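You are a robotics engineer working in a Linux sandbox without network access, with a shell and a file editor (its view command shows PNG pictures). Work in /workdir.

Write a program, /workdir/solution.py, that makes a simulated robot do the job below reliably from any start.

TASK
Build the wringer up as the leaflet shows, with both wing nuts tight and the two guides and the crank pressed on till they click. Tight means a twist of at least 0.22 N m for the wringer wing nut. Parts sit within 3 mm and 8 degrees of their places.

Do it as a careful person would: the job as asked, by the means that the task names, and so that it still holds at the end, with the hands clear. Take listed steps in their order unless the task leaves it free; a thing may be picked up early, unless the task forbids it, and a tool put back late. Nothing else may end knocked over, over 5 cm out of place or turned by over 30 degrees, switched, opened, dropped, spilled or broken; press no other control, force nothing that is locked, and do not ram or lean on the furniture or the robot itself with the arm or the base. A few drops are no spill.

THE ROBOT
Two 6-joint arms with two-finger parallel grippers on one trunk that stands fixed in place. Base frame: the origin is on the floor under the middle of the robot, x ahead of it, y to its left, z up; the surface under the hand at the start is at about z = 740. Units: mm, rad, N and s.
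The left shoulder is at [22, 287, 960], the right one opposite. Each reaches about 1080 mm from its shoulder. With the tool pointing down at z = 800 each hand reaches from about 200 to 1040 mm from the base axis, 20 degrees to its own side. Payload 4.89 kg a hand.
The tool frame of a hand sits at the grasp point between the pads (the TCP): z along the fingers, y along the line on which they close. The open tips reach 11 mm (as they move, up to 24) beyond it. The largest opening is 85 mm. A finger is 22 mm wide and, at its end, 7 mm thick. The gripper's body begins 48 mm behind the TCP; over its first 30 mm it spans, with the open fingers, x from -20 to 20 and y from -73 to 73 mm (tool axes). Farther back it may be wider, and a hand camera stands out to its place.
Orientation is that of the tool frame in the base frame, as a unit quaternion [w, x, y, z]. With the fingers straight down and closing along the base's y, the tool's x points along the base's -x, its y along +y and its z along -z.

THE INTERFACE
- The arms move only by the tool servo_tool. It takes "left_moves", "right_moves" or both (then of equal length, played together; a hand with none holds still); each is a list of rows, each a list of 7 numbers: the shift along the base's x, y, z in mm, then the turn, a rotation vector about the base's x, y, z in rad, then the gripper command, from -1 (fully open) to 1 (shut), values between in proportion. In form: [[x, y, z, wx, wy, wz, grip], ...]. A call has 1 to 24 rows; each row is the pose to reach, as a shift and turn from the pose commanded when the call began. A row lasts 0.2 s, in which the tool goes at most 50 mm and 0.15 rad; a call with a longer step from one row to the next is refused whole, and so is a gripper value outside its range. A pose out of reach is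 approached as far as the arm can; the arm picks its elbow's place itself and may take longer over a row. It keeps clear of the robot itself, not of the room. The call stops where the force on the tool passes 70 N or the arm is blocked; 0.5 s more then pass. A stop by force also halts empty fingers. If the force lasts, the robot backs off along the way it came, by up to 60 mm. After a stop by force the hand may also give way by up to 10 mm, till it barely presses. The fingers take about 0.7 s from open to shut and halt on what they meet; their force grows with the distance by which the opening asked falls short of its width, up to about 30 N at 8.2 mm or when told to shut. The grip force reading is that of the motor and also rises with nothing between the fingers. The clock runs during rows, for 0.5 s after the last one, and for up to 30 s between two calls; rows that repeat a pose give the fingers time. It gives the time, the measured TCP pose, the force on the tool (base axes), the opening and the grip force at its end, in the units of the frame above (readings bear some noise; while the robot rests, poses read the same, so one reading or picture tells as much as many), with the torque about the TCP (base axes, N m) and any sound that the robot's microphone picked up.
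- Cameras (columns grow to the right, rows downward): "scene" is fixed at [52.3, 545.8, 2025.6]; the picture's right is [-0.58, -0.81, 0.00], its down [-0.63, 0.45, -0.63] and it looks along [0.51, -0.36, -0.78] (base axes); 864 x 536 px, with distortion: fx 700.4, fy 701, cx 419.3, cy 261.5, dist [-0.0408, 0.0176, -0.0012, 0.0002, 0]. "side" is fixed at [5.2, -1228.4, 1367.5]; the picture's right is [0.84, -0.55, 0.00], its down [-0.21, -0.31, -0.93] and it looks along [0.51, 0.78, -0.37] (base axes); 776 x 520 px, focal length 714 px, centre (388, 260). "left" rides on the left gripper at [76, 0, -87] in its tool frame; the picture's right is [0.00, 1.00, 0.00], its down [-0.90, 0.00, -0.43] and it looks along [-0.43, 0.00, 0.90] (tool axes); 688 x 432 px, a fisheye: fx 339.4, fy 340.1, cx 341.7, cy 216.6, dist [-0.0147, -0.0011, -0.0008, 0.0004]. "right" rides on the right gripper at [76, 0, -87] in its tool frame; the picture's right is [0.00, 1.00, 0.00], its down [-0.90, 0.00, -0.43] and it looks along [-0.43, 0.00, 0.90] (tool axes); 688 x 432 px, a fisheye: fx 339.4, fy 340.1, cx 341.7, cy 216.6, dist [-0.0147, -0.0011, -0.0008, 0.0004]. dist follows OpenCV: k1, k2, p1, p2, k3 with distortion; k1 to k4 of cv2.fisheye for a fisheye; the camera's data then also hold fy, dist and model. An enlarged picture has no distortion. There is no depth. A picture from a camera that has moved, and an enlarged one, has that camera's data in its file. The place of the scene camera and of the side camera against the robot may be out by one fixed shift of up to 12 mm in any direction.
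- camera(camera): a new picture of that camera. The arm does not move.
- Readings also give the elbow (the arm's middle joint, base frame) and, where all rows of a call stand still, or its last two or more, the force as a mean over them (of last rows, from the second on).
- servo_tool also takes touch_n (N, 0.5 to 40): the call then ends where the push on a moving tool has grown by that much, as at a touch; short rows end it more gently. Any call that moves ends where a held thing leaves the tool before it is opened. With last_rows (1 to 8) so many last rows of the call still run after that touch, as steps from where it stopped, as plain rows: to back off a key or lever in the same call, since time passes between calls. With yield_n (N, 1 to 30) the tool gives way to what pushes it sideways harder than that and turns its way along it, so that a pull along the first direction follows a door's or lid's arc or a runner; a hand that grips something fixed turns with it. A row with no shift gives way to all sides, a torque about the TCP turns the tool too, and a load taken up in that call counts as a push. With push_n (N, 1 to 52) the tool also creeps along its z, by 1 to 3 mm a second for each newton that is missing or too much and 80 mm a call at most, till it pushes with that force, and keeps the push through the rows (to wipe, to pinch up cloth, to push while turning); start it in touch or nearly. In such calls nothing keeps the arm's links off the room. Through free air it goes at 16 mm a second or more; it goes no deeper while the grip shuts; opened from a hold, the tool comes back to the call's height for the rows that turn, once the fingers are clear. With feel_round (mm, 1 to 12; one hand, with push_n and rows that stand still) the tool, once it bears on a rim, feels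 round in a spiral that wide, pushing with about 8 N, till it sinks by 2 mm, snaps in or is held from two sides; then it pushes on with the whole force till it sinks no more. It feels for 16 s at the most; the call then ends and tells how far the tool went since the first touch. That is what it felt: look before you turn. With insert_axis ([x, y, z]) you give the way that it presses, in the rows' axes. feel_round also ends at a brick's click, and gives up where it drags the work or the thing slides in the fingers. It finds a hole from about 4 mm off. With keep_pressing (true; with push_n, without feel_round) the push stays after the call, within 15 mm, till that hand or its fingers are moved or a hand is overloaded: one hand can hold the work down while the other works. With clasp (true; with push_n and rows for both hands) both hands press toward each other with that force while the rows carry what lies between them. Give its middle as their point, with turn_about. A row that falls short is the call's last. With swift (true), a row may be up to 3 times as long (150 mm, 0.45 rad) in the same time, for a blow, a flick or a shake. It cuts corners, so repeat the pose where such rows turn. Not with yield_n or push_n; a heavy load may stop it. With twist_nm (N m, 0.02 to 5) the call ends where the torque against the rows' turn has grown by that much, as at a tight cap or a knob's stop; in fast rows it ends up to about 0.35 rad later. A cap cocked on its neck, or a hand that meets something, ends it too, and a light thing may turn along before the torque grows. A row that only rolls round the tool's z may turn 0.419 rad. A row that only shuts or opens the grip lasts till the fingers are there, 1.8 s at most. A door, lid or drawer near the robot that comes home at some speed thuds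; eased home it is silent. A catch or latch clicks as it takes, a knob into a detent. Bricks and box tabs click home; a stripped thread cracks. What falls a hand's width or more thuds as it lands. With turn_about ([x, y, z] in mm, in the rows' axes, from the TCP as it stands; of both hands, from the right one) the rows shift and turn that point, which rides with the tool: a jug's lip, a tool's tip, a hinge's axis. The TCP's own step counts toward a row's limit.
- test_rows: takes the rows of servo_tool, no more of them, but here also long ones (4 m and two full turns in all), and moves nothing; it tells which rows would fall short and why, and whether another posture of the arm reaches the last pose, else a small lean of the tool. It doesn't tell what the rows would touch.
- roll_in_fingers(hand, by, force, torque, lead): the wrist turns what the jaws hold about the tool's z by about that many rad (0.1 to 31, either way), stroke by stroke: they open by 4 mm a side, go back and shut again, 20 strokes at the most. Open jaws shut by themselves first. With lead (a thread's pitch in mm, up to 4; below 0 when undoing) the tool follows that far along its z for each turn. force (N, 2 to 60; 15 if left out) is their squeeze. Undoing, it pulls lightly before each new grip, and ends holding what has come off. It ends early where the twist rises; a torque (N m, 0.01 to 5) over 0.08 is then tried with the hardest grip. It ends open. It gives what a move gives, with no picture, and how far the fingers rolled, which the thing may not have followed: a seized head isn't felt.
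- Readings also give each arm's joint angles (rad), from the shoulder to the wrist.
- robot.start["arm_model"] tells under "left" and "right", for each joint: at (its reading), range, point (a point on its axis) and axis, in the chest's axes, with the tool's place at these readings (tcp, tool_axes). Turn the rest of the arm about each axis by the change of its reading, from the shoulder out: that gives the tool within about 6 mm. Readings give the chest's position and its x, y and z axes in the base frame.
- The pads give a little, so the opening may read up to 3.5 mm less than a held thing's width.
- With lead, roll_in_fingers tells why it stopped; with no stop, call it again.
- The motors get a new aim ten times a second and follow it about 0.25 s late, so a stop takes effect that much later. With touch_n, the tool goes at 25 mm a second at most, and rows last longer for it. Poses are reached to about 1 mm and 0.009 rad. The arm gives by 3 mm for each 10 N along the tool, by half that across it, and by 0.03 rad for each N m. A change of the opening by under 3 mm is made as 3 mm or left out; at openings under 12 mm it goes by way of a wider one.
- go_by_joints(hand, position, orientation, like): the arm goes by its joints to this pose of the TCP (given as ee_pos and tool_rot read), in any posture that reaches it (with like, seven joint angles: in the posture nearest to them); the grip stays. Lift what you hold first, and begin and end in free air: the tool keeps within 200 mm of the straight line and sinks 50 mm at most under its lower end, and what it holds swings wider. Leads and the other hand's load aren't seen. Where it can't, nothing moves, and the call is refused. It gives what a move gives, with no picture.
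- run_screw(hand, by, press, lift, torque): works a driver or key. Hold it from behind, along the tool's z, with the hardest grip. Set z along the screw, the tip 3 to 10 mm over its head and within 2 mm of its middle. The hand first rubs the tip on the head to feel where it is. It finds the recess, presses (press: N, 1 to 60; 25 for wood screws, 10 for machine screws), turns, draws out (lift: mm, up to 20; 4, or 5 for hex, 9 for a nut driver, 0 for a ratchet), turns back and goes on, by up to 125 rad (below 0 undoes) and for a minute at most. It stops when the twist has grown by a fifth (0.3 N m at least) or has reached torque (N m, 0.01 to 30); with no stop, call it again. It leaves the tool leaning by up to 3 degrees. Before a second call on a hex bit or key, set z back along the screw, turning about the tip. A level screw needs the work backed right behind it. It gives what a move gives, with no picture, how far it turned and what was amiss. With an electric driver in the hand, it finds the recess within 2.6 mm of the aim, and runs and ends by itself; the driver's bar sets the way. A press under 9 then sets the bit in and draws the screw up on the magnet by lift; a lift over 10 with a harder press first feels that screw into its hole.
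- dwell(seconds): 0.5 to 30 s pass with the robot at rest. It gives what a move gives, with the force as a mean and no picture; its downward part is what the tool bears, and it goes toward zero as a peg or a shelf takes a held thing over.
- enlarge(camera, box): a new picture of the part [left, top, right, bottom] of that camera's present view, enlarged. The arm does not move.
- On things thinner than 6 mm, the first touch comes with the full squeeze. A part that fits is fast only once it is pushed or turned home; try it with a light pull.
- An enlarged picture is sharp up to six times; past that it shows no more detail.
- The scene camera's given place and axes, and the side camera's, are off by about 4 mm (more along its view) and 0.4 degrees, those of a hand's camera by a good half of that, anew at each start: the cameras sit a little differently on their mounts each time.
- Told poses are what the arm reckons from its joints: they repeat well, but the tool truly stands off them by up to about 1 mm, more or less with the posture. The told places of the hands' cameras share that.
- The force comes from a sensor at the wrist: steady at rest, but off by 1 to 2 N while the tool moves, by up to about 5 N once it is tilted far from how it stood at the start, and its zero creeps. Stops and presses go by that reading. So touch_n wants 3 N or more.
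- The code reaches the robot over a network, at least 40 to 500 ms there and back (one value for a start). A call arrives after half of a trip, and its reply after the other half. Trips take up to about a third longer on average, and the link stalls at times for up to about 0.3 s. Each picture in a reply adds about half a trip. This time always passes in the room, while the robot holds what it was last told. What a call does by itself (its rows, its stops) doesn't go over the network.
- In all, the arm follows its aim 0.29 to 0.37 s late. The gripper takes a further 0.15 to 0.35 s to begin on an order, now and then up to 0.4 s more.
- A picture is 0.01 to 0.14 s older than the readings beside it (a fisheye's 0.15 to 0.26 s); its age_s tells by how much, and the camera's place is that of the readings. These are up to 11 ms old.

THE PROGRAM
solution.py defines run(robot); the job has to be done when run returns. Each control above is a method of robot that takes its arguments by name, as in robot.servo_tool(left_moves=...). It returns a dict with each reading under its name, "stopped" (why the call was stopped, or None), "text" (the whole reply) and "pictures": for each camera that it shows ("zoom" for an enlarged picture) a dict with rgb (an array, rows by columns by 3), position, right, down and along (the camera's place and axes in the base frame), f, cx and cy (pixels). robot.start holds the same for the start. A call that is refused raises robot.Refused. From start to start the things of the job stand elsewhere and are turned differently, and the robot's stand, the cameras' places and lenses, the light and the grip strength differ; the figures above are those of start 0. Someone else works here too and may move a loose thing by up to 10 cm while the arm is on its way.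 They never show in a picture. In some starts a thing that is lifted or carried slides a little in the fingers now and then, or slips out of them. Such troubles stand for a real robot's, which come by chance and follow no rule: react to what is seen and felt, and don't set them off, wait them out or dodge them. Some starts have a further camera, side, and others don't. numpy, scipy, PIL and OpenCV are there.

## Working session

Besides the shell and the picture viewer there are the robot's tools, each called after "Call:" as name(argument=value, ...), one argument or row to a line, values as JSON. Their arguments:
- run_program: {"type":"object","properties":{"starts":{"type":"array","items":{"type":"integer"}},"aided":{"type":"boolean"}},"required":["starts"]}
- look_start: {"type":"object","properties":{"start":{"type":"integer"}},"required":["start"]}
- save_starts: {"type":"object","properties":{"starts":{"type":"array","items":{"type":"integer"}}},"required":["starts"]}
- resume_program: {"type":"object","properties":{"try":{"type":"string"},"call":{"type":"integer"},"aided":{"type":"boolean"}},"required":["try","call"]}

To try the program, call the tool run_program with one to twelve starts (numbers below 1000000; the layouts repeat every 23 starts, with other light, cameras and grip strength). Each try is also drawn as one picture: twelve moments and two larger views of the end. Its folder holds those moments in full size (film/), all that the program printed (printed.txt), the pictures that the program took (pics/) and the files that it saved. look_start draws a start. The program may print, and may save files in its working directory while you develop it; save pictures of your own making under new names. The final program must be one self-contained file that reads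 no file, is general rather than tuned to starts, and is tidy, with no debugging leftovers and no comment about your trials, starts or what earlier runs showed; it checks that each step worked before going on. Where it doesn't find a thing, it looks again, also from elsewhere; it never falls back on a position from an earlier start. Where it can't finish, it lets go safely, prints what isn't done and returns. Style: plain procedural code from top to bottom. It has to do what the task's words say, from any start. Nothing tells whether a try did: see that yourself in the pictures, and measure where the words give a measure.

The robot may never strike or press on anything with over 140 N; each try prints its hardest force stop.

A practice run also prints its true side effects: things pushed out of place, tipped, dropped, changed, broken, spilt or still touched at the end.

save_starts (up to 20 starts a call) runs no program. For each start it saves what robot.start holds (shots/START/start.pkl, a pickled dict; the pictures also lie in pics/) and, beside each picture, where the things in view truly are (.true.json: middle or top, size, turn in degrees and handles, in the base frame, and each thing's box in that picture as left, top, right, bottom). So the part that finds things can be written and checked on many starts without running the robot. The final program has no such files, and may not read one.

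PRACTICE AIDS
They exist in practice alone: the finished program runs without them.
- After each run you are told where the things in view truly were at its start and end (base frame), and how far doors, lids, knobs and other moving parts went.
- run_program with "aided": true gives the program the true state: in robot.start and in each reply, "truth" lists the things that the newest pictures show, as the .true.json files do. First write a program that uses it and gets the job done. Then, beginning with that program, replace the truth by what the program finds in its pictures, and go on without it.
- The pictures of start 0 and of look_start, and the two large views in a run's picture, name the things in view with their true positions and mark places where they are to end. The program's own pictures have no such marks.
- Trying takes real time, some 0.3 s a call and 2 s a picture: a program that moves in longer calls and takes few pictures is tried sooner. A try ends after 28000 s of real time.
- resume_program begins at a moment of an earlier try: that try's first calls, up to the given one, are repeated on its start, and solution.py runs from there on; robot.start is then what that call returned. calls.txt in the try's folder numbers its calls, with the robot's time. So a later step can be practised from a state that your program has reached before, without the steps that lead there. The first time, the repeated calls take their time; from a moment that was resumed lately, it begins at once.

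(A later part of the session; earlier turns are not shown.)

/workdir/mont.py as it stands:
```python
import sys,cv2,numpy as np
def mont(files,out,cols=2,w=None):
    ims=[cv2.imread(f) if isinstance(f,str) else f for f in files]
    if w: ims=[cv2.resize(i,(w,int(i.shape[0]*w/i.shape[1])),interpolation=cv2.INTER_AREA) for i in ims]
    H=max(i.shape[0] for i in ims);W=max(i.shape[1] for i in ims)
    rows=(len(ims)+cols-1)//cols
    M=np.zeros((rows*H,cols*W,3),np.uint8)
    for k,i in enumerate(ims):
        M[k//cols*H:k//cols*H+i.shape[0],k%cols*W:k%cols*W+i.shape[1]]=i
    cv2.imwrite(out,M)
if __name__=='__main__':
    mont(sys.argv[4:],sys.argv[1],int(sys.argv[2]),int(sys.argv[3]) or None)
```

View /workdir/pics/m1.png

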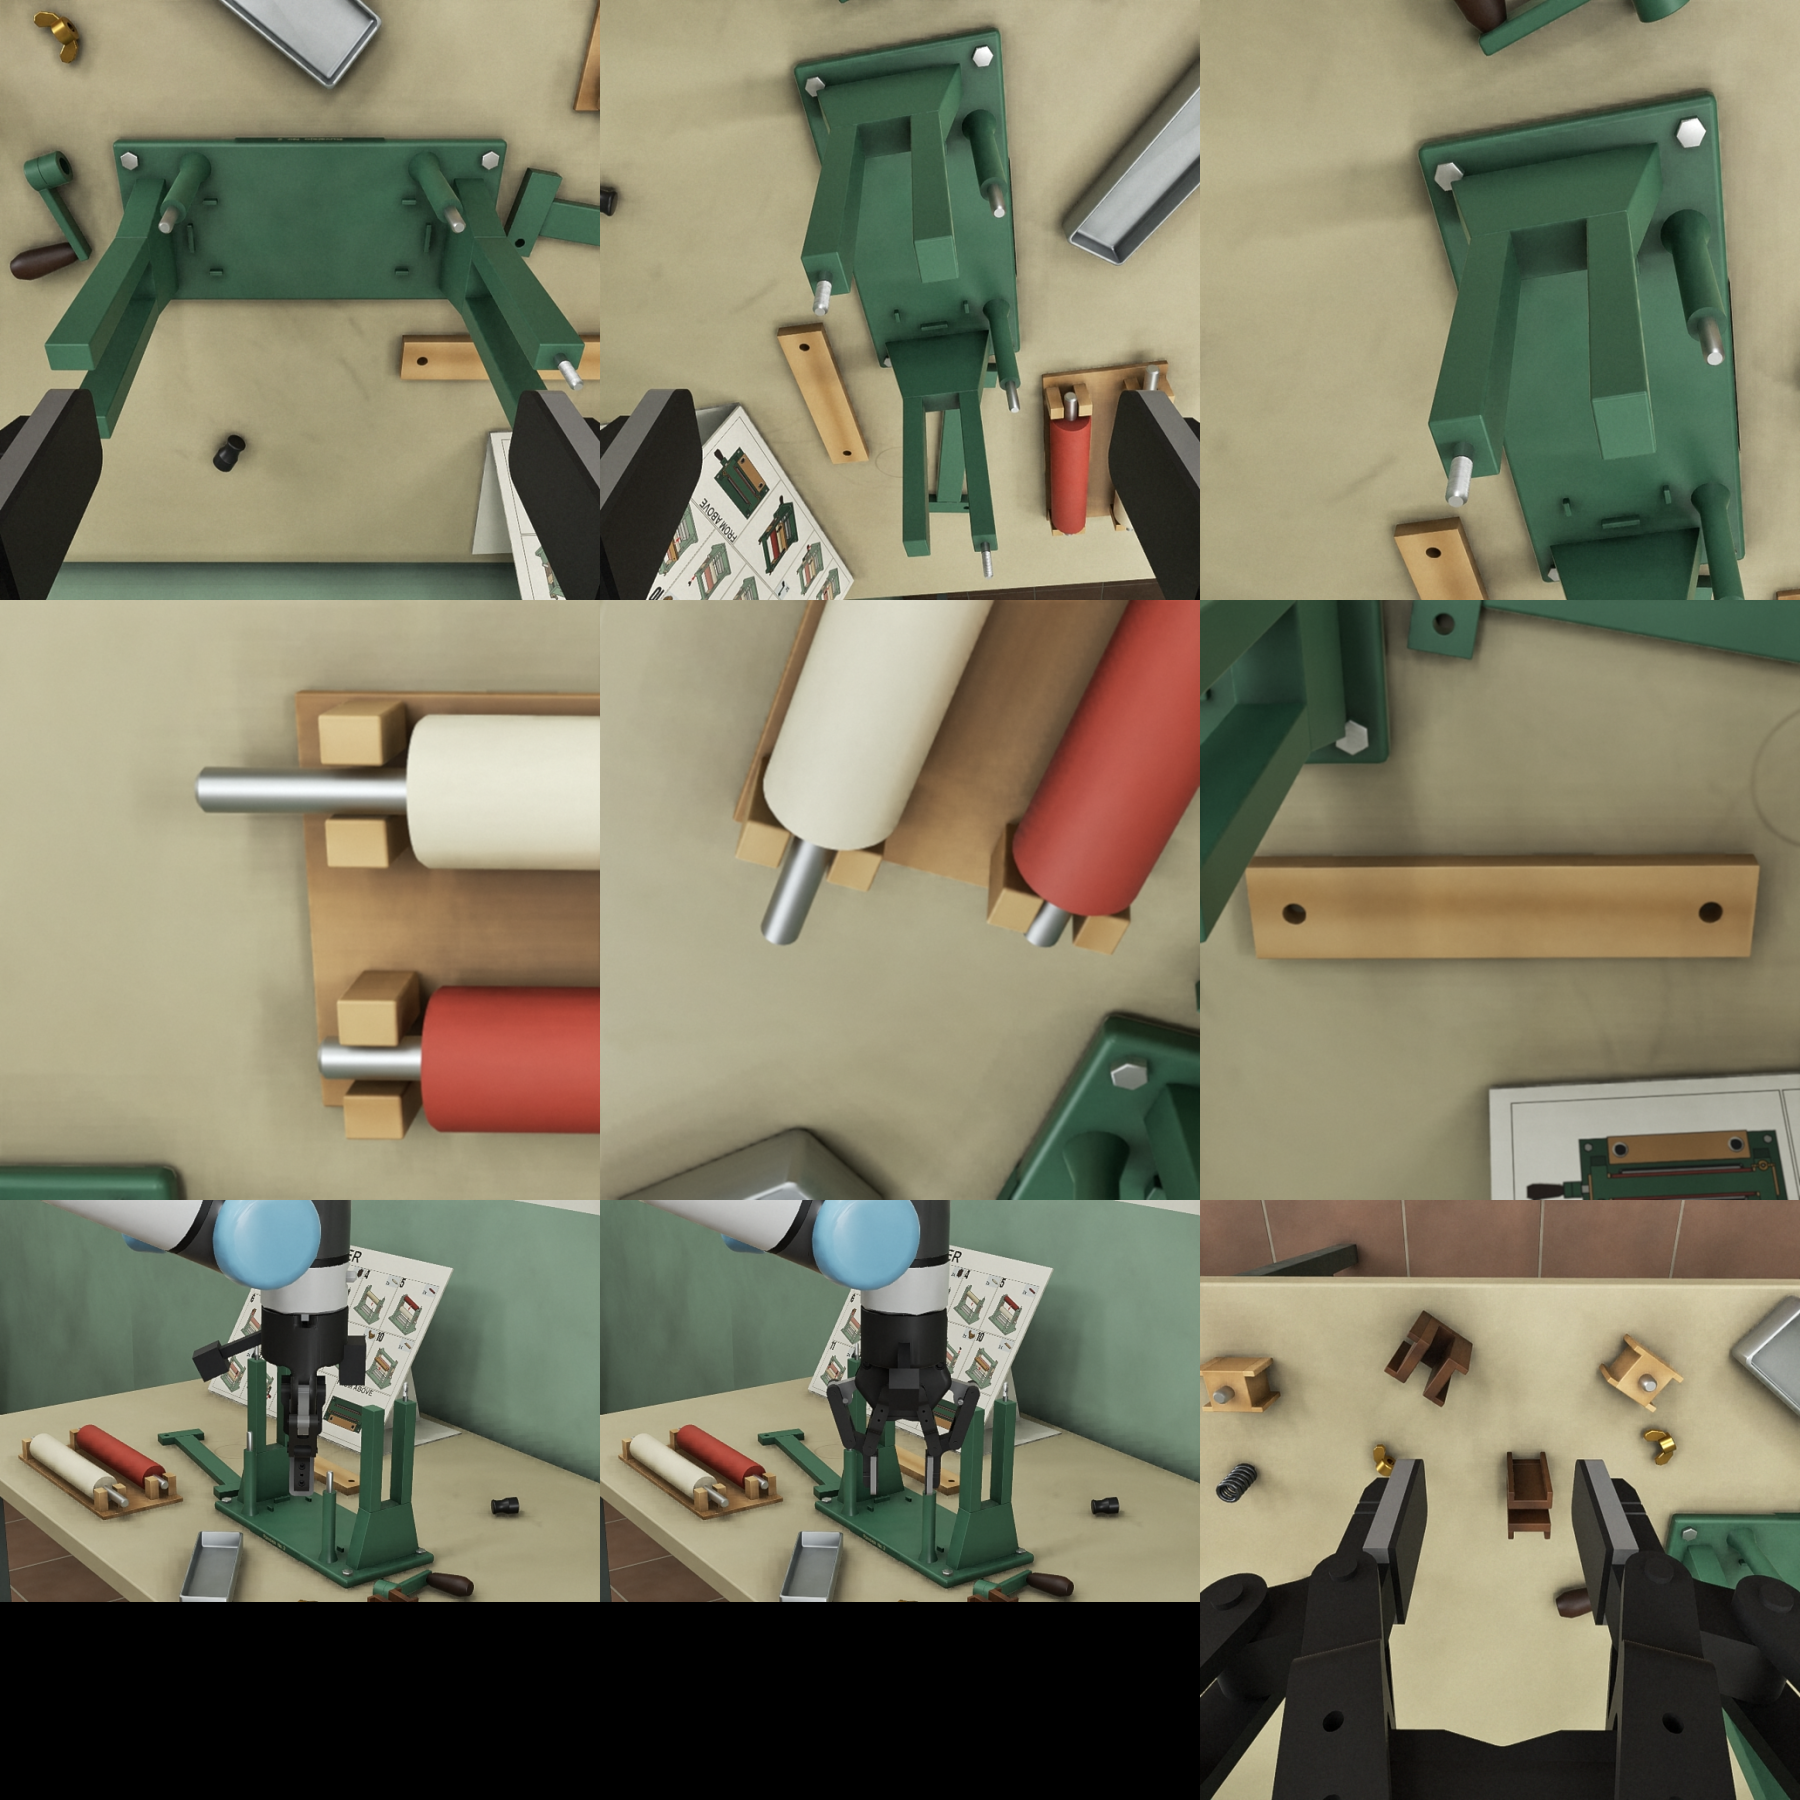

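```bash
cd /workdir; cat > dev/tri.py <<'E'
import numpy as np,json,cv2
np.set_printoptions(precision=2,suppress=True,linewidth=200)
def load(p):
    d=json.load(open(p+'.json'))
    for k in ('position','right','down','along'): d[k]=np.array(d[k])
    d['rgb']=cv2.imread(p+'.png')[:,:,::-1].copy(); return d
def ray(p,u):
    d=p['along']+p['right']*(u[0]-p['cx'])/p['f']+p['down']*(u[1]-p['cy'])/p['f']; return d/np.linalg.norm(d)
def tri(*obs):
    A=np.zeros((3,3));b=np.zeros(3)
    for p,u in obs:
        d=ray(p,u);M=np.eye(3)-np.outer(d,d);A+=M;b+=M@p['position']
    return np.linalg.solve(A,b)
def onz(p,u,z):
    d=ray(p,u);return p['position']+d*(z-p['position'][2])/d[2]
E
cd dev; python3 - <<'E'
from tri import *
D='../runs/004_start0/'
f0,f2,f2r=load(D+'f0'),load(D+'f2'),load(D+'f2r')
s=lambda *u:np.array(u)*688/600
for n,a,b in [('boltFR',(129,160),(382,56)),('pinR',(166,227),(399,211)),('pinL',(459,227),(415,408)),('studL',(577,383),(388,573)),('postFR fo',(46,345),(353,238)),('fi',(92,345),(356,279)),('bi',(93,369),(319,281)),('bo',(48,369),(316,240)),('baseFR',(114,143),(398,33)),('slotL front inner',(473,283),(361,393)),('shoulder L f i',(478,237),(382,392)),('nubL',(428,238),(333,326)),('nubLf',(410,203),(366,308)),('nubLb',(402,272),(296,317)),('postR top',(172,212),(394,188))]:
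    print(n,tri((f0,s(*a)),(f2,s(*b))))
print('boltRR',onz(f2,s(215,85),756),'base RR',onz(f2,s(193,69),752),'foot',onz(f2r,s(457,143),752),onz(f2r,s(255,183),752), 'slot bottom',onz(f2r,s(386,220),815),onz(f2r,s(321,232),815))
r=load(D+'rol0e'); 
for u,z in [((196,189),766),((406,189),766),((297,92),744),((324,505),744),((318,458),766),((422,458),766),((500,114),766),((500,268),766),((300,166),766),((300,211),766),((319,113),776),((383,165),776),((327,218),776),((389,266),776)]: print(u,onz(r,s(*u),z))
b=load(D+'boa0')
for u in [(94,313),(510,312),(47,267),(558,265),(552,357),(82,313),(106,313)]: print(u,onz(b,s(*u),752))
# gripper from side
g=load(D+'gs6'); from scipy.spatial.transform import Rotation as Rot
def tool(g,u,ax):
    q=g['right_tool_rot'];R=Rot.from_quat(q[1:]+q[:1]).as_matrix();p=np.array(g['right_ee_pos'])
    d=R.T@ray(g,np.array(u)*776/600);o=R.T@(g['position']-p);return o-d*o[ax]/d[ax]
for u in [(300,295),(193,152),(205,179),(229,168),(218,142),(260,133),(340,140),(365,137),(365,185),(340,185),(262,112),(347,112)]: print(u,tool(g,u,1))
g=load(D+'gs7')
for u in [(274,294),(328,294),(226,190),(379,192),(243,245),(358,250),(262,120),(347,120),(289,190),(318,190)]: print(u,tool(g,u,0))
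D='../runs/003_start0/'
k=688/553
def P(n,pts):
    p=load(D+n);print(n,[tuple(onz(p,(np.array(u[:2])%553)*k,u[2])[:2].round(1).tolist()) for u in pts])
P('p2_0',[(742,828,797),(765,828,797),(895,828,797),(916,828,797),(765,860,797),(745,891,797),(748,950,797),(770,979,797),(749,1007,797)])
P('p5_0',[(167,1346,770),(205,1362,770),(352,1362,770),(391,1346,770),(172,1474,770),(384,1474,770),(207,1459,770),(262,1449,781),(297,1449,781),(252,1425,773),(305,1425,773)])
P('p14_1',[(742,1345,751),(757,1450,751),(808,1336,751),(823,1441,751),(862,1337,751),(878,1424,751),(900,1330,751),(912,1426,751)])
P('p15_0',[(1392,1167,752),(1525,1127,752),(1557,1246,752),(1428,1285,752),(1432,1287,759),(1470,1277,759),(1510,1517,759),(1543,1507,759),(1485,1446,752),(1503,1499,752),(1450,1443,752),(1478,1522,752),(1280,1478,752),(1310,1583,752),(1243,1508,752),(1265,1578,752)])
P('p11_1',[(258,795,750),(280,772,750),(310,768,750),(335,780,750),(343,797,750),(330,812,750),(285,817,750),(232,862,750),(232,880,750),(255,905,750),(280,909,750),(297,900,750),(297,880,750),(245,790,748),(225,860,748),(275,870,748)])
E
```

```text
boltFR [ 785.13 -230.01  752.71]
pinR [ 791.39 -182.1   861.35]
pinL [790.89 -11.25 862.93]
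studL [824.42  23.14 965.14]
postFR fo [ 817.03 -226.5   944.44]
fi [ 818.07 -204.75  943.28]
bi [ 833.2  -206.75  943.28]
bo [ 831.44 -228.45  944.8 ]
baseFR [ 773.72 -240.67  747.89]
slotL front inner [835.5    7.11 835.16]
shoulder L f i [813.8   13.27 824.75]
nubL [848.45  -1.36 753.5 ]
nubLf [817.43 -19.34 755.71]
nubLb [878.84 -19.33 754.69]
postR top [ 791.37 -183.05  838.02]
boltRR [ 893.6  -232.35  756.  ] base RR [ 905.77 -243.57  752.  ] foot [ 798.92 -228.3   752.  ] [ 892.71 -226.5   752.  ] slot bottom [ 832.36 -224.99  815.  ] [ 858.83 -224.58  815.  ]
(196, 189) [660.28  71.24 766.  ]
(406, 189) [660.24 126.15 766.  ]
(297, 92) [637.82  93.16 744.  ]
(324, 505) [757.71  91.86 744.  ]
(318, 458) [734.99  97.7  766.  ]
(422, 458) [734.96 126.16 766.  ]
(500, 114) [640.56 151.56 766.  ]
(500, 268) [681.46 149.81 766.  ]
(300, 166) [654.18  98.9  766.  ]
(300, 211) [666.12  97.99 766.  ]
(319, 113) [638.9  107.64 776.  ]
(383, 165) [652.13 122.94 776.  ]
(327, 218) [665.88 107.73 776.  ]
(389, 266) [678.51 122.85 776.  ]
(94, 313) [976.76   4.69 752.  ]
(510, 312) [978.81 175.18 752.  ]
(47, 267) [955.71 -12.   752.  ]
(558, 265) [957.88 192.89 752.  ]
(552, 357) [1000.29  194.25  752.  ]
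(82, 313) [976.68  -0.23 752.  ]
(106, 313) [976.83   9.62 752.  ]
(300, 295) [-1.35  0.   18.83]
(193, 152) [  93.63    0.   -113.55]
(205, 179) [ 83.51   0.   -89.35]
(229, 168) [ 62.45   0.   -99.54]
(218, 142) [  71.84    0.   -122.68]
(260, 133) [  35.59    0.   -131.01]
(340, 140) [ -33.32    0.   -125.55]
(365, 137) [ -54.69    0.   -128.41]
(365, 185) [-56.27   0.   -85.51]
(340, 185) [-34.5    0.   -85.25]
(262, 112) [  33.96    0.   -149.4 ]
(347, 112) [ -38.56    0.   -150.1 ]
(274, 294) [ 0.   22.08 18.06]
(328, 294) [  0.   -26.79  17.54]
(226, 190) [  0.    64.71 -79.87]
(379, 192) [  0.   -69.2  -79.09]
(243, 245) [  0.    50.   -28.81]
(358, 250) [  0.   -52.56 -25.03]
(262, 120) [   0.     33.24 -142.65]
(347, 120) [   0.    -39.47 -143.09]
(289, 190) [ -0.     9.48 -80.3 ]
(318, 190) [  0.   -15.89 -80.5 ]
p2_0 [(714.1, -386.7), (714.1, -382.6), (714.1, -359.1), (714.1, -355.3), (721.3, -382.7), (728.5, -386.5), (742.7, -386.3), (749.9, -382.2), (757.1, -386.4)]
p5_0 [(633.5, -605.7), (637.2, -598.5), (637.3, -570.1), (633.6, -562.7), (664.9, -605.9), (665.1, -562.8), (661.1, -598.7), (650.0, -587.5), (650.0, -580.8), (650.2, -589.5), (650.3, -579.1)]
p14_1 [(881.9, -588.8), (888.7, -563.0), (868.8, -586.3), (874.9, -560.6), (858.7, -582.5), (862.7, -560.9), (851.1, -581.5), (856.2, -558.0)]
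p15_0 [(787.7, -305.9), (779.4, -281.6), (804.8, -274.0), (813.6, -298.7), (809.7, -298.2), (807.4, -291.0), (867.0, -280.5), (864.3, -273.7), (853.5, -285.9), (867.9, -281.5), (852.7, -293.3), (874.4, -286.6), (862.1, -329.3), (892.3, -323.6), (870.4, -337.6), (890.8, -333.6)]
p11_1 [(717.9, -495.3), (712.0, -499.0), (706.1, -497.8), (702.4, -493.5), (702.2, -489.1), (705.8, -486.5), (714.7, -488.5), (728.6, -481.7), (730.2, -477.4), (728.0, -469.6), (723.5, -466.8), (719.4, -467.9), (717.7, -472.8), (720.4, -496.1), (730.3, -481.3), (721.5, -475.3)]
```

```bash
cd /workdir; cat > dev/geo.py <<'E'
import numpy as np, cv2
from scipy.spatial import ConvexHull
from scipy.spatial.transform import Rotation
def pose(R=np.eye(3), p=(0, 0, 0)):
    T = np.eye(4); T[:3, :3] = R; T[:3, 3] = p; return T
def shift(x, y, z): return pose(p=(x, y, z))
def turn(axis, deg): return pose(Rotation.from_euler(axis, deg, degrees=True).as_matrix())
def twist(v): return pose(Rotation.from_rotvec(v[3:]).as_matrix(), v[:3])
inv = np.linalg.inv
def apply(T, P): return np.asarray(P) @ T[:3, :3].T + T[:3, 3]
def box(x0, x1, y0, y1, z0, z1): return np.array([[x, y, z] for x in (x0, x1) for y in (y0, y1) for z in (z0, z1)], float)
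def lathe(profile, x=0, y=0, n=24):
    a = np.arange(n) * 2 * np.pi / n
    return np.vstack([np.c_[x + r * np.cos(a), y + r * np.sin(a), np.full(n, z)] for r, z in profile])
def model(bodies, rings=(), spacing=2.0):
    V = np.vstack(list(bodies) + [r for r, _ in rings]); planes = []; E = []; o = 0
    for k, b in enumerate(bodies):
        h = ConvexHull(b); planes.append(np.unique(h.equations.round(6), axis=0))
        for i, nb in enumerate(h.neighbors):
            for j in nb:
                n1, n2 = h.equations[i, :3], h.equations[j, :3]
                if j > i and n1 @ n2 < 0.99999:
                    a, c = set(h.simplices[i]) & set(h.simplices[j]); E.append((a + o, c + o, k, n1, n2, n1 @ n2 < 0.6))
        o += len(b)
    for r, n in rings:
        for i in range(len(r)): E.append((o + i, o + (i + 1) % len(r), -1, np.array(n, float), np.array(n, float), True))
        o += len(r)
    rows = []
    for a, c, k, n1, n2, s in E:
        m = max(1, int(np.linalg.norm(V[a] - V[c]) / spacing))
        rows += [(a, c, (i + .5) / m, k, *n1, *n2, s) for i in range(m)]
    r = np.array(rows); ia, ib = r[:, 0].astype(int), r[:, 1].astype(int); t = r[:, 2:3]
    P = V[ia] * (1 - t) + V[ib] * t; keep = np.ones(len(P), bool)
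    for k, pl in enumerate(planes):
        keep &= (r[:, 3] == k) | (r[:, 3] < 0) | ((P @ pl[:, :3].T + pl[:, 3]).max(1) > 0.05)
    D = V[ib] - V[ia]; D /= np.linalg.norm(D, axis=1)[:, None]
    return dict(planes=planes, V=V, ia=ia[keep], ib=ib[keep], t=t[keep], P=P[keep], D=D[keep], n1=r[keep, 4:7], n2=r[keep, 7:10], sharp=r[keep, 10] > 0)
def hidden(P, eye, planes):
    out = np.zeros(len(P), bool); d = eye - P; d /= np.linalg.norm(d, axis=1)[:, None]
    for pl in planes:
        s = P @ pl[:, :3].T + pl[:, 3] + 0.05; v = d @ pl[:, :3].T; v[np.abs(v) < 1e-9] = 1e-9
        t = -s / v
        out |= np.where(v > 0, t, 1e9).min(1) > np.maximum(0, np.where(v < 0, t, -1e9).max(1))
    return out
def visible(m, eye):
    d = eye - m['P']; d /= np.linalg.norm(d, axis=1)[:, None]
    a, b = (d * m['n1']).sum(1) > 0, (d * m['n2']).sum(1) > 0
    i = np.flatnonzero((a != b) | (a & m['sharp']))
    i = i[~hidden(m['P'][i], eye, m['planes'])]
    return i, (a != b)[i]
def proj(pic, Q): return Q[:, :2] / Q[:, 2:] * pic['f'] + [pic['cx'], pic['cy']]
def campose(p):
    u, _, vt = np.linalg.svd(np.c_[p['right'], p['down'], p['along']]); return pose(u @ vt, p['position'])
def feat(p):
    if 'lab' not in p:
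        p['lab'] = cv2.GaussianBlur(cv2.cvtColor(p['rgb'].astype(np.float32) / 255, cv2.COLOR_RGB2Lab) * np.float32([1, 1.5, 1.5]), (0, 0), 1.0)
    return p['lab']
def profiles(p, u, n, reach):
    s = np.arange(-reach - 1, reach + 1.01, 0.5); tot = 0
    for o in (-2, 0, 2):
        q = (u[:, None] + s[None, :, None] * n[:, None] + o * np.c_[-n[:, 1], n[:, 0]][:, None]).astype(np.float32)
        tot = tot + cv2.remap(feat(p), q[..., 0], q[..., 1], cv2.INTER_LINEAR, borderMode=cv2.BORDER_REPLICATE) / 3
    return s[2:-2], np.linalg.norm(tot[:, 4:] - tot[:, :-4], axis=2) / 2
E
cat > dev/dims.py <<'E'
from geo import *
from tri import load
import sys; sys.path.insert(0,'/workdir')
from mont import mont
def ring(r,x,y,z,n=(0,0,1)): return (lathe([(r,z)],x,y),n)
def frame(d):
    B=[box(d['bx0'],d['bx1'],-d['by'],d['by'],0,d['bz'])];R=[]
    for s in (1,-1):
        y0,y1=s*(d['uy']-d['ut']),s*(d['uy']+d['ut'])
        B.append(np.vstack([box(-d['foot'],d['foot'],y0,y1,d['bz'],d['bz'])[::2],box(-d['xo'],d['xo'],y0,y1,d['slot'],d['slot'])[::2]]))
        B+=[box(k*d['xi'],k*d['xo'],y0,y1,d['slot'],d['top']) for k in (1,-1)]
        B.append(lathe([(d['sr'],d['top']),(d['sr'],d['stop']-1),(d['sr']-1,d['stop'])],-s*d['sx'],s*d['uy']))
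        B.append(lathe([(d['qr'],30),(d['qr'],d['qz'])],d['px'],s*d['py']))
        B.append(lathe([(d['pr'],d['qz']),(d['pr'],d['pz']-1),(d['pr']-1,d['pz'])],d['px'],s*d['py']))
        B.append(box(-10,10,s*d['ny'],s*(d['ny']+d['nt']),d['bz'],d['nz']))
        B+=[box(k*d['nx'],k*(d['nx']+d['nt']),s*(d['nyy']-5),s*(d['nyy']+5),d['bz'],d['nz']) for k in (1,-1)]
    return B,R
def axle(d):
    B=[box(-d['x'],d['x'],-d['c'],d['c'],0,d['fl'])]
    for s in (1,-1):
        B.append(box(-d['x'],d['x'],s*d['s'],s*d['c'],d['fl'],d['h']))
        B+=[box(k*d['xi'],k*d['x'],s*d['c'],s*d['y'],0,d['h']) for k in (1,-1)]
    return B,[]
def press(d):
    B=[box(-d['x'],d['x'],-d['c'],d['c'],0,d['h']),lathe([(d['r'],d['h']),(d['r'],d['t0']),(d['r2'],d['t'])])]
    for s in (1,-1): B+=[box(k*d['xi'],k*d['x'],s*d['c'],s*d['y'],0,d['h']) for k in (1,-1)]
    return B,[ring(d['r2'],0,0,d['t'])]
def spring(d): return [lathe([(d['r']-1,0),(d['r'],1),(d['r'],d['h']-1),(d['r']-1,d['h'])])],[ring(d['ri'],0,0,d['h'])]
def yoke(d):
    return [box(-d['xi'],d['xi'],-d['w'],d['w'],0,d['h'])]+[box(s*d['xi'],s*d['x'],-d['y'],d['y'],0,d['h']) for s in (1,-1)],[ring(d['r'],s*d['hx'],s*d['hy'],d['h']) for s in (1,-1)]
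def board(d): return [box(-d['x'],d['x'],-d['y'],d['y'],0,d['h'])],[ring(d['r'],s*d['hx'],d['hy'],d['h']) for s in (1,-1)]
def trough(d):
    o=lambda x,y,r,z:np.array([[sx*(x-r)+r*np.cos(a),sy*(y-r)+r*np.sin(a),z] for q,(sx,sy) in enumerate(((1,1),(-1,1),(-1,-1),(1,-1))) for a in np.radians(90*q+np.arange(0,91,30))])
    return [np.vstack([o(d['x0'],d['y0'],d['r'],0),o(d['x'],d['y'],d['r'],d['h'])])],[(o(d['x']-d['t'],d['y']-d['t'],d['r']-1,d['h']),(0,0,1))]
def guide(d):
    pr=[(d['r'],0),(d['r'],d['z1']),(d['r2'],20),(d['r3'],25),(d['r4'],30),(d['r5'],d['h']-1),(d['r5']-1.3,d['h'])]
    return [lathe(pr[:3]),lathe(pr[2:4]),lathe(pr[3:])],[]
def nut(d):
    B=[lathe([(d['r'],0),(d['r2'],d['h'])])]
    for s in (1,-1): B.append(np.array([[s*d[f'x{i}'],k*d['t'],d[f'z{i}']] for i in range(7) for k in (1,-1)]))
    return B,[ring(d['ri'],0,0,d['h']),ring(d['ri'],0,0,0,(0,0,-1))]
def crank(d):
    return [lathe([(d['r'],0),(d['r'],d['h']-2),(d['r']-1.5,d['h'])]),box(0,d['L'],-d['w'],d['w'],d['a0'],d['a1']),lathe([(d['r0'],d['a1']),(d['r1'],d['z1']),(d['r2'],d['z2']),(d['r3'],d['z3']-1),(d['r3']-2,d['z3'])],d['ax'],0)],[ring(d['ri'],0,0,0,(0,0,-1))]
def roller(d):
    return [lathe([(d['r']-1,-d['l']),(d['r'],1-d['l']),(d['r'],d['l']-1),(d['r']-1,d['l'])],n=40),lathe([(d['a']-1,-d['e0']),(d['a'],1-d['e0']),(d['a'],d['e1']-1),(d['a']-1,d['e1'])])],[]
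def fit(objs,views,out,sched=(12,12,8,8,5,5,3,3,2,2,2),he0=np.zeros(6),hes=(3,.006),fixed=(),show=None):
    # objs: [fn,dims,T,free mask]; views: [(pic,group,[obj idx])]
    ng=max(v[1] for v in views)+1
    x=[he0,np.zeros(2),np.zeros(6*ng)];sig=[[hes[0]]*3+[hes[1]]*3,[1,1],([.4]*3+[.0006]*3)*ng];off=[];o=8+6*ng
    for fn,d,T,s in objs:
        off.append(o);x+=[np.zeros(6),list(d.values())];sig+=[s,[0.01 if (fn.__name__,k) in fixed else 1.5 for k in d]];o+=6+len(d)
    x=np.concatenate(x).astype(float);x0=x.copy();sig=np.concatenate(sig)
    dd=lambda x,k:dict(zip(objs[k][1],x[off[k]+6:]))
    def verts(x,k):
        B,R=objs[k][0](dd(x,k));return np.vstack(B+[r for r,_ in R])
    def rel(x,v,k): return inv(campose(v[0])@twist(x[:6])@twist(x[8+6*v[1]:14+6*v[1]]))@shift(*x[off[k]:off[k]+3])@pose(p=objs[k][2][:3,3])@twist(np.r_[0,0,0,x[off[k]+3:off[k]+6]])@pose(objs[k][2][:3,:3])
    for reach in sched:
        ms=[model(*objs[k][0](dd(x,k)),spacing=2.5 if objs[k][0] in(frame,yoke,board,roller,trough) else 1) for k in range(len(objs))];obs=[]
        for v in views:
            p=v[0]
            for k in v[2]:
                m=ms[k];T=rel(x,v,k);i,sil=visible(m,inv(T)[:3,3])
                Q=apply(T,m['P'][i]);u=proj(p,Q)+x[6:8];t=proj(p,apply(T,m['P'][i]+.1*m['D'][i]))+x[6:8]-u
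                n=np.c_[-t[:,1],t[:,0]];n/=np.linalg.norm(n,axis=1)[:,None]
                ok=(u>8).all(1)&(u<680).all(1)&~((np.abs(Q[:,0]/Q[:,2])>.32)&(Q[:,1]/Q[:,2]>.15))
                if ok.sum()<3: continue
                i,u,n,sil=i[ok],u[ok],n[ok],sil[ok]
                rr=reach*max(1,p['f']/Q[:,2].mean()/3)
                s,g=profiles(p,u,n,rr+1);pk=np.zeros_like(g);pk[:,1:-1]=g[:,1:-1]*((g[:,1:-1]>=g[:,2:])&(g[:,1:-1]>g[:,:-2]))
                j=(pk*np.exp(-(s/rr)**2)).argmax(1);a=np.arange(len(j));gg=pk[a,j];j=j.clip(1,len(s)-2)
                e=s[j]+.25*((g[a,j-1]-g[a,j+1])/(g[a,j-1]+g[a,j+1]-2*g[a,j]-1e-6)).clip(-1,1)
                w=np.clip((gg-.7)/3,0,1)/np.sqrt(1+(e/(rr*.35))**2)*np.where(sil,1,.5)
                obs.append((v,k,i,u+n*e[:,None],n,w,u))
        def res(x):
            V=[verts(x,k) for k in range(len(objs))];r=[]
            for v,k,i,q,n,w,_ in obs:
                m=ms[k];P=V[k][m['ia'][i]]*(1-m['t'][i])+V[k][m['ib'][i]]*m['t'][i]
                r.append(((proj(v[0],apply(rel(x,v,k),P))+x[6:8]-q)*n).sum(1)*w/2)
            return np.concatenate(r+[(x-x0)/sig])
        r=res(x);J=np.stack([(res(x+np.eye(len(x))[j]*sig[j]*1e-3)-r)/1e-3 for j in range(len(x))],1)
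        x=x-sig*np.linalg.solve(J.T@J,J.T@r)
    print('rms',2*r.std(),'he',x[:3].round(2),(x[3:6]*1000).round(2),'px',x[6:8],'kin',x[8:8+6*ng].reshape(-1,6).std(0)*[1,1,1,1e3,1e3,1e3])
    for k,ob in enumerate(objs): print(ob[0].__name__,(ob[2][:3,3]+x[off[k]:off[k]+3]),np.degrees(x[off[k]+3:off[k]+6]),{a:round(float(b),2) for a,b in dd(x,k).items()})
    ims=[]
    for v in views:
        im=v[0]['rgb'][:,:,::-1].copy()
        for vv,k,i,q,n,w,u in obs:
            if vv is v:
                for a,b in zip(u,w): cv2.circle(im,(int(a[0]*8),int(a[1]*8)),8,(255,255,0) if b>.25 else (0,0,255),-1,cv2.LINE_AA,3)
        ims.append(im)
    mont([ims[i] for i in (show or range(len(ims)))],out,3,520)
    return x
FLAT=[5,5,5,1e-5,1e-5,.1]
FD=dict(bx0=-75,bx1=57,by=145,bz=10,uy=120,ut=11,foot=47,xi=15,xo=31,slot=85,top=204,sr=4,stop=225,sx=23,qr=8,qz=98,px=-57,py=85,pr=4,pz=122,ny=93,nt=3,nz=15,nx=29,nyy=77)
if __name__=='__main__':
    D='../runs/004_start0/'
    views=[(load(D+f'f{k}{s}'),k,[0]) for k in range(8) for s in ('','r','l')]
    fit([[frame,FD,shift(848,-97,740),FLAT]],views,'../pics/m1.png',show=[0,7,18])
E
cd dev; time python3 dims.py
```

```text
rms 0.3029300079961399 he [-0.96 -0.31 -0.51] [-1.46 -3.66 -2.82] px [-0.3  -0.39] kin [0.14 0.13 0.19 0.3  0.74 0.29]
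frame [848.99 -98.75 742.28] [ 0.   -0.    0.11] {'bx0': -74.86, 'bx1': 59.86, 'by': 145.58, 'bz': 8.21, 'uy': 120.01, 'ut': 10.84, 'foot': 48.63, 'xi': 15.36, 'xo': 31.02, 'slot': 79.29, 'top': 202.99, 'sr': 2.93, 'stop': 225.43, 'sx': 23.2, 'qr': 8.09, 'qz': 96.65, 'px': -56.49, 'py': 85.73, 'pr': 4.01, 'pz': 121.6, 'ny': 94.15, 'nt': 0.2, 'nz': 12.29, 'nx': 30.49, 'nyy': 76.64}
real	0m9.244s
user	0m10.582s
sys	0m0.346s
```

View /workdir/pics/m1.png

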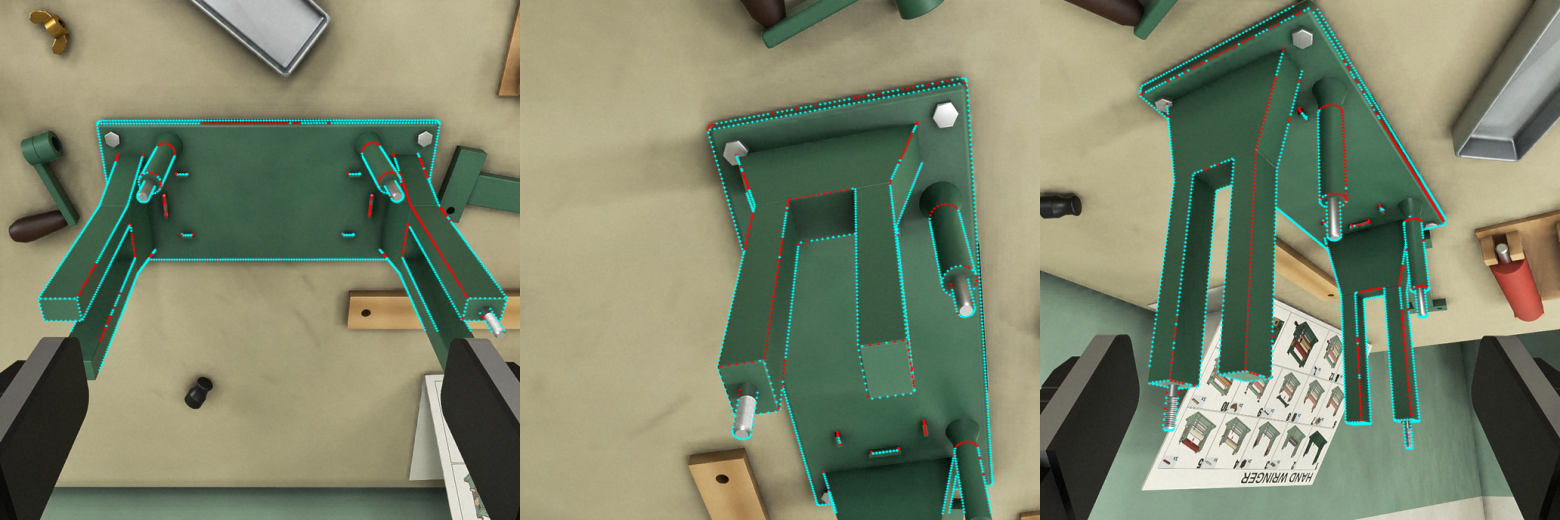

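```bash
cd /workdir/dev; cat > d2.py <<'E'
from dims import *
D='../runs/003_start0/';he=np.array([-0.96,-0.31,-0.51,-1.46e-3,-3.66e-3,-2.82e-3])
def V(*ids): return [(load(D+f'p{i}_{k}'),2*n+k,[n]) for n,i in enumerate(ids) for k in (0,1)]
F=[3,3,.3,1e-5,1e-5,.1]
at=lambda x,y,a,z=740:shift(x,y,z)@turn('z',a)
k=dict(he0=he,hes=(.2,.0005),sched=(8,8,5,5,3,3,2,2,1.5,1.5))
a=dict(x=15.8,c=14.3,fl=7,s=7,h=57,xi=11.8,y=21.5)
fit([[axle,a,at(623,-443,-36),F],[axle,a,at(736,-375,-90),F]],V(1,2),'../pics/a1.png',show=[3],**k)
a=dict(x=15.8,c=14.3,h=30,xi=11.8,y=21.5,r=5.2,r2=3.4,t0=37.5,t=41)
fit([[press,a,at(650,-588,0),F],[press,a,at(640,-296,146),F]],V(5,6),'../pics/a2.png',show=[2],**k)
a=dict(r=9.5,h=31.5,ri=6.5)
fit([[spring,a,at(838,-505,0),F],[spring,a,at(736,-609,0),F]],V(7,8),'../pics/a3.png',show=[2],**k)
a=dict(r=8,r2=8,h=10,t=1.6,ri=3.3)
for i,(x,z) in enumerate([(7,3),(12,3),(17,10),(17,15),(14,19),(10,17),(6,10)]): a[f'x{i}']=x;a[f'z{i}']=z
L=[3,3,.3,.05,.05,.1]
fit([[nut,a,at(721,-486,-129,748)@turn('x',90)@shift(0,0,-9.5),L],[nut,a,at(704,-268,29,748)@turn('x',90)@shift(0,0,-9.5),L]],V(11,12),'../pics/a4.png',show=[0,1,2],**k)
a=dict(r=11,z1=13,r2=9,r3=7.8,r4=9.5,r5=9.7,h=33)
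fit([[guide,a,at(871,-576,166,751)@turn('y',94)@shift(0,0,-16.5),L]],V(14),'../pics/a5.png',**k)
a=dict(r=12.5,h=26,L=76,w=7,a0=17,a1=25,r0=6,r1=9,z1=33,r2=12,z2=68,r3=9,z3=80,ax=66,ri=6.3)
fit([[crank,a,at(792,-278,17,752)@turn('x',88),L]],V(15),'../pics/a6.png',**{**k,'sched':(14,14,14,14)+k['sched']})
a=dict(x=90,y=27.5,x0=90,y0=27.5,r=5,h=24,t=2)
fit([[trough,a,at(661,-141,-128),F]],V(0),'../pics/a7.png',show=[0],**k)
D='../runs/004_start0/'
vs=[(load(D+f'{n}{j}'),3*i+j,[i]) for i,n in enumerate(('yok','boa')) for j in range(3)]+[(load(D+f'rol{j}{e}'),6+j,[2,3]) for j in range(3) for e in ('','e')]
fit([[yoke,dict(xi=109,w=16,h=12,x=131,y=34,r=4,hx=120,hy=23.2),at(855,189,-100),F],[board,dict(x=103,y=21,h=12,r=5,hx=85.7,hy=0),at(973,87,-90),F],[roller,dict(r=20,l=103,a=6,e0=133,e1=160),at(658,230,0,766)@turn('x',90),[3,3,3,1e-5,1e-5,.1]],[roller,dict(r=20,l=103,a=6,e0=133,e1=133),at(732,230,0,766)@turn('x',90),[3,3,3,1e-5,1e-5,.1]]],vs,'../pics/a8.png',show=[0],sched=(16,16,12,12,8,8,5,5,3,3,2,2))
ims=[]
for i in range(1,9):
    im=cv2.imread(f'../pics/a{i}.png'); ims+=[im[:,j*520:j*520+520] for j in range(3) if im[:,j*520:j*520+520].any()]
ims=[cv2.resize(im[130:390,130:390],(520,520)) if 2<=j<=7 else im for j,im in enumerate(ims)]
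mont(ims,'../pics/m1.png',4,420)
E
python3 d2.py
```

```text
rms 0.3314111830673 he [-0.99 -0.35 -0.51] [-1.39 -3.62 -2.75] px [-0.1   0.14] kin [0.05 0.04 0.12 0.08 0.18 0.11]
axle [ 623.07 -442.01  740.01] [-0.   -0.    0.54] {'x': 15.84, 'c': 14.34, 'fl': 7.42, 's': 6.98, 'h': 56.97, 'xi': 11.83, 'y': 21.47}
axle [ 735.62 -372.8   740.04] [0.   0.   0.53] {'x': 15.88, 'c': 14.37, 'fl': 6.98, 's': 6.94, 'h': 56.92, 'xi': 11.88, 'y': 21.62}
rms 0.33340757246576364 he [-1.   -0.37 -0.51] [-1.33 -3.66 -2.75] px [-0.    0.23] kin [0.08 0.04 0.18 0.03 0.14 0.21]
press [ 649.82 -586.4   740.05] [ 0.    0.   -0.28] {'x': 15.85, 'c': 14.55, 'h': 29.31, 'xi': 11.95, 'y': 21.67, 'r': 5.07, 'r2': 3.56, 't0': 38.79, 't': 41.07}
press [ 639.22 -294.94  740.03] [-0.  -0.   0.1] {'x': 15.88, 'c': 14.42, 'h': 29.43, 'xi': 11.87, 'y': 21.54, 'r': 5.02, 'r2': 3.55, 't0': 39.1, 't': 41.17}
rms 0.4805888417754226 he [-0.95 -0.42 -0.51] [-1.23 -3.63 -2.82] px [-0.06  0.45] kin [0.17 0.14 0.02 0.1  0.12 0.01]
spring [ 838.15 -502.99  740.14] [ 0.   -0.   -3.06] {'r': 9.5, 'h': 29.76, 'ri': 8.76}
spring [ 735.46 -607.52  740.  ] [-0.   -0.    1.49] {'r': 9.48, 'h': 30.98, 'ri': 8.83}
rms 0.5464685846079098 he [-0.96 -0.36 -0.51] [-1.35 -3.67 -2.83] px [0.02 0.22] kin [0.11 0.09 0.08 0.07 0.08 0.01]
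nut [ 727.44 -489.46  747.98] [ 3.72  3.51 -0.23] {'r': 7.67, 'r2': 7.22, 'h': 9.35, 't': 0.03, 'ri': 3.35, 'x0': 7.29, 'z0': 1.47, 'x1': 11.68, 'z1': 2.28, 'x2': 17.15, 'z2': 10.27, 'x3': 16.82, 'z3': 15.22, 'x4': 13.89, 'z4': 17.96, 'x5': 10.38, 'z5': 17.31, 'x6': 6.6, 'z6': 9.7}
nut [ 698.85 -258.96  748.09] [-2.82 -2.12  1.63] {'r': 7.82, 'r2': 7.3, 'h': 9.53, 't': 0.27, 'ri': 2.92, 'x0': 7.29, 'z0': 2.15, 'x1': 12.1, 'z1': 3.8, 'x2': 16.85, 'z2': 10.21, 'x3': 16.88, 'z3': 15.53, 'x4': 13.8, 'z4': 18.81, 'x5': 10.77, 'z5': 17.87, 'x6': 6.52, 'z6': 9.73}
rms 0.4350691838900833 he [-0.93 -0.33 -0.51] [-1.43 -3.6  -2.82] px [-0.13  0.06] kin [0.02 0.18 0.05 0.14 0.03 0.03]
guide [ 886.58 -577.86  752.18] [0.76 0.78 0.5 ] {'r': 10.97, 'z1': 13.1, 'r2': 8.43, 'r3': 8.18, 'r4': 9.48, 'r5': 9.84, 'h': 33.19}
rms 0.4360513746941663 he [-0.94 -0.31 -0.51] [-1.49 -3.61 -2.8 ] px [-0.1  -0.02] kin [0.01 0.11 0.11 0.1  0.04 0.06]
crank [ 791.93 -280.15  751.99] [-3.61  2.85 -0.37] {'r': 12.1, 'h': 26.23, 'L': 74.16, 'w': 7.32, 'a0': 17.55, 'a1': 24.94, 'r0': 5.91, 'r1': 8.92, 'z1': 32.24, 'r2': 12.39, 'z2': 68.68, 'r3': 8.53, 'z3': 80.79, 'ax': 66.87, 'ri': 6.3}
rms 0.301908386304544 he [-0.96 -0.39 -0.51] [-1.31 -3.61 -2.79] px [-0.21  0.61] kin [0.15 0.2  0.22 0.16 0.08 0.04]
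trough [ 661.16 -138.88  740.11] [-0.   -0.    0.24] {'x': 91.12, 'y': 26.5, 'x0': 91.3, 'y0': 27.38, 'r': 3.02, 'h': 20.98, 't': 0.05}
rms 0.33010394626537737 he [ 0.22 -2.88 -1.54] [-0.49 -2.73 -8.11] px [-0.21 -0.37] kin [0.29 0.37 0.11 0.35 0.29 0.13]
yoke [855.88 189.41 740.21] [ 0.  -0.  -0.4] {'xi': 107.56, 'w': 14.55, 'h': 10.89, 'x': 131.61, 'y': 34.12, 'r': 3.53, 'hx': 119.61, 'hy': 23.06}
board [974.95  89.23 739.62] [ 0.   -0.   -0.07] {'x': 102.44, 'y': 18.72, 'h': 15.12, 'r': 4.67, 'hx': 84.73, 'hy': -2.01}
roller [658.6  231.14 766.46] [ 0.    0.   -0.05] {'r': 20.05, 'l': 102.02, 'a': 5.97, 'e0': 132.99, 'e1': 159.83}
roller [732.81 230.87 766.47] [-0.    0.   -0.07] {'r': 19.92, 'l': 101.91, 'a': 2.36, 'e0': 133.45, 'e1': 134.39}
```

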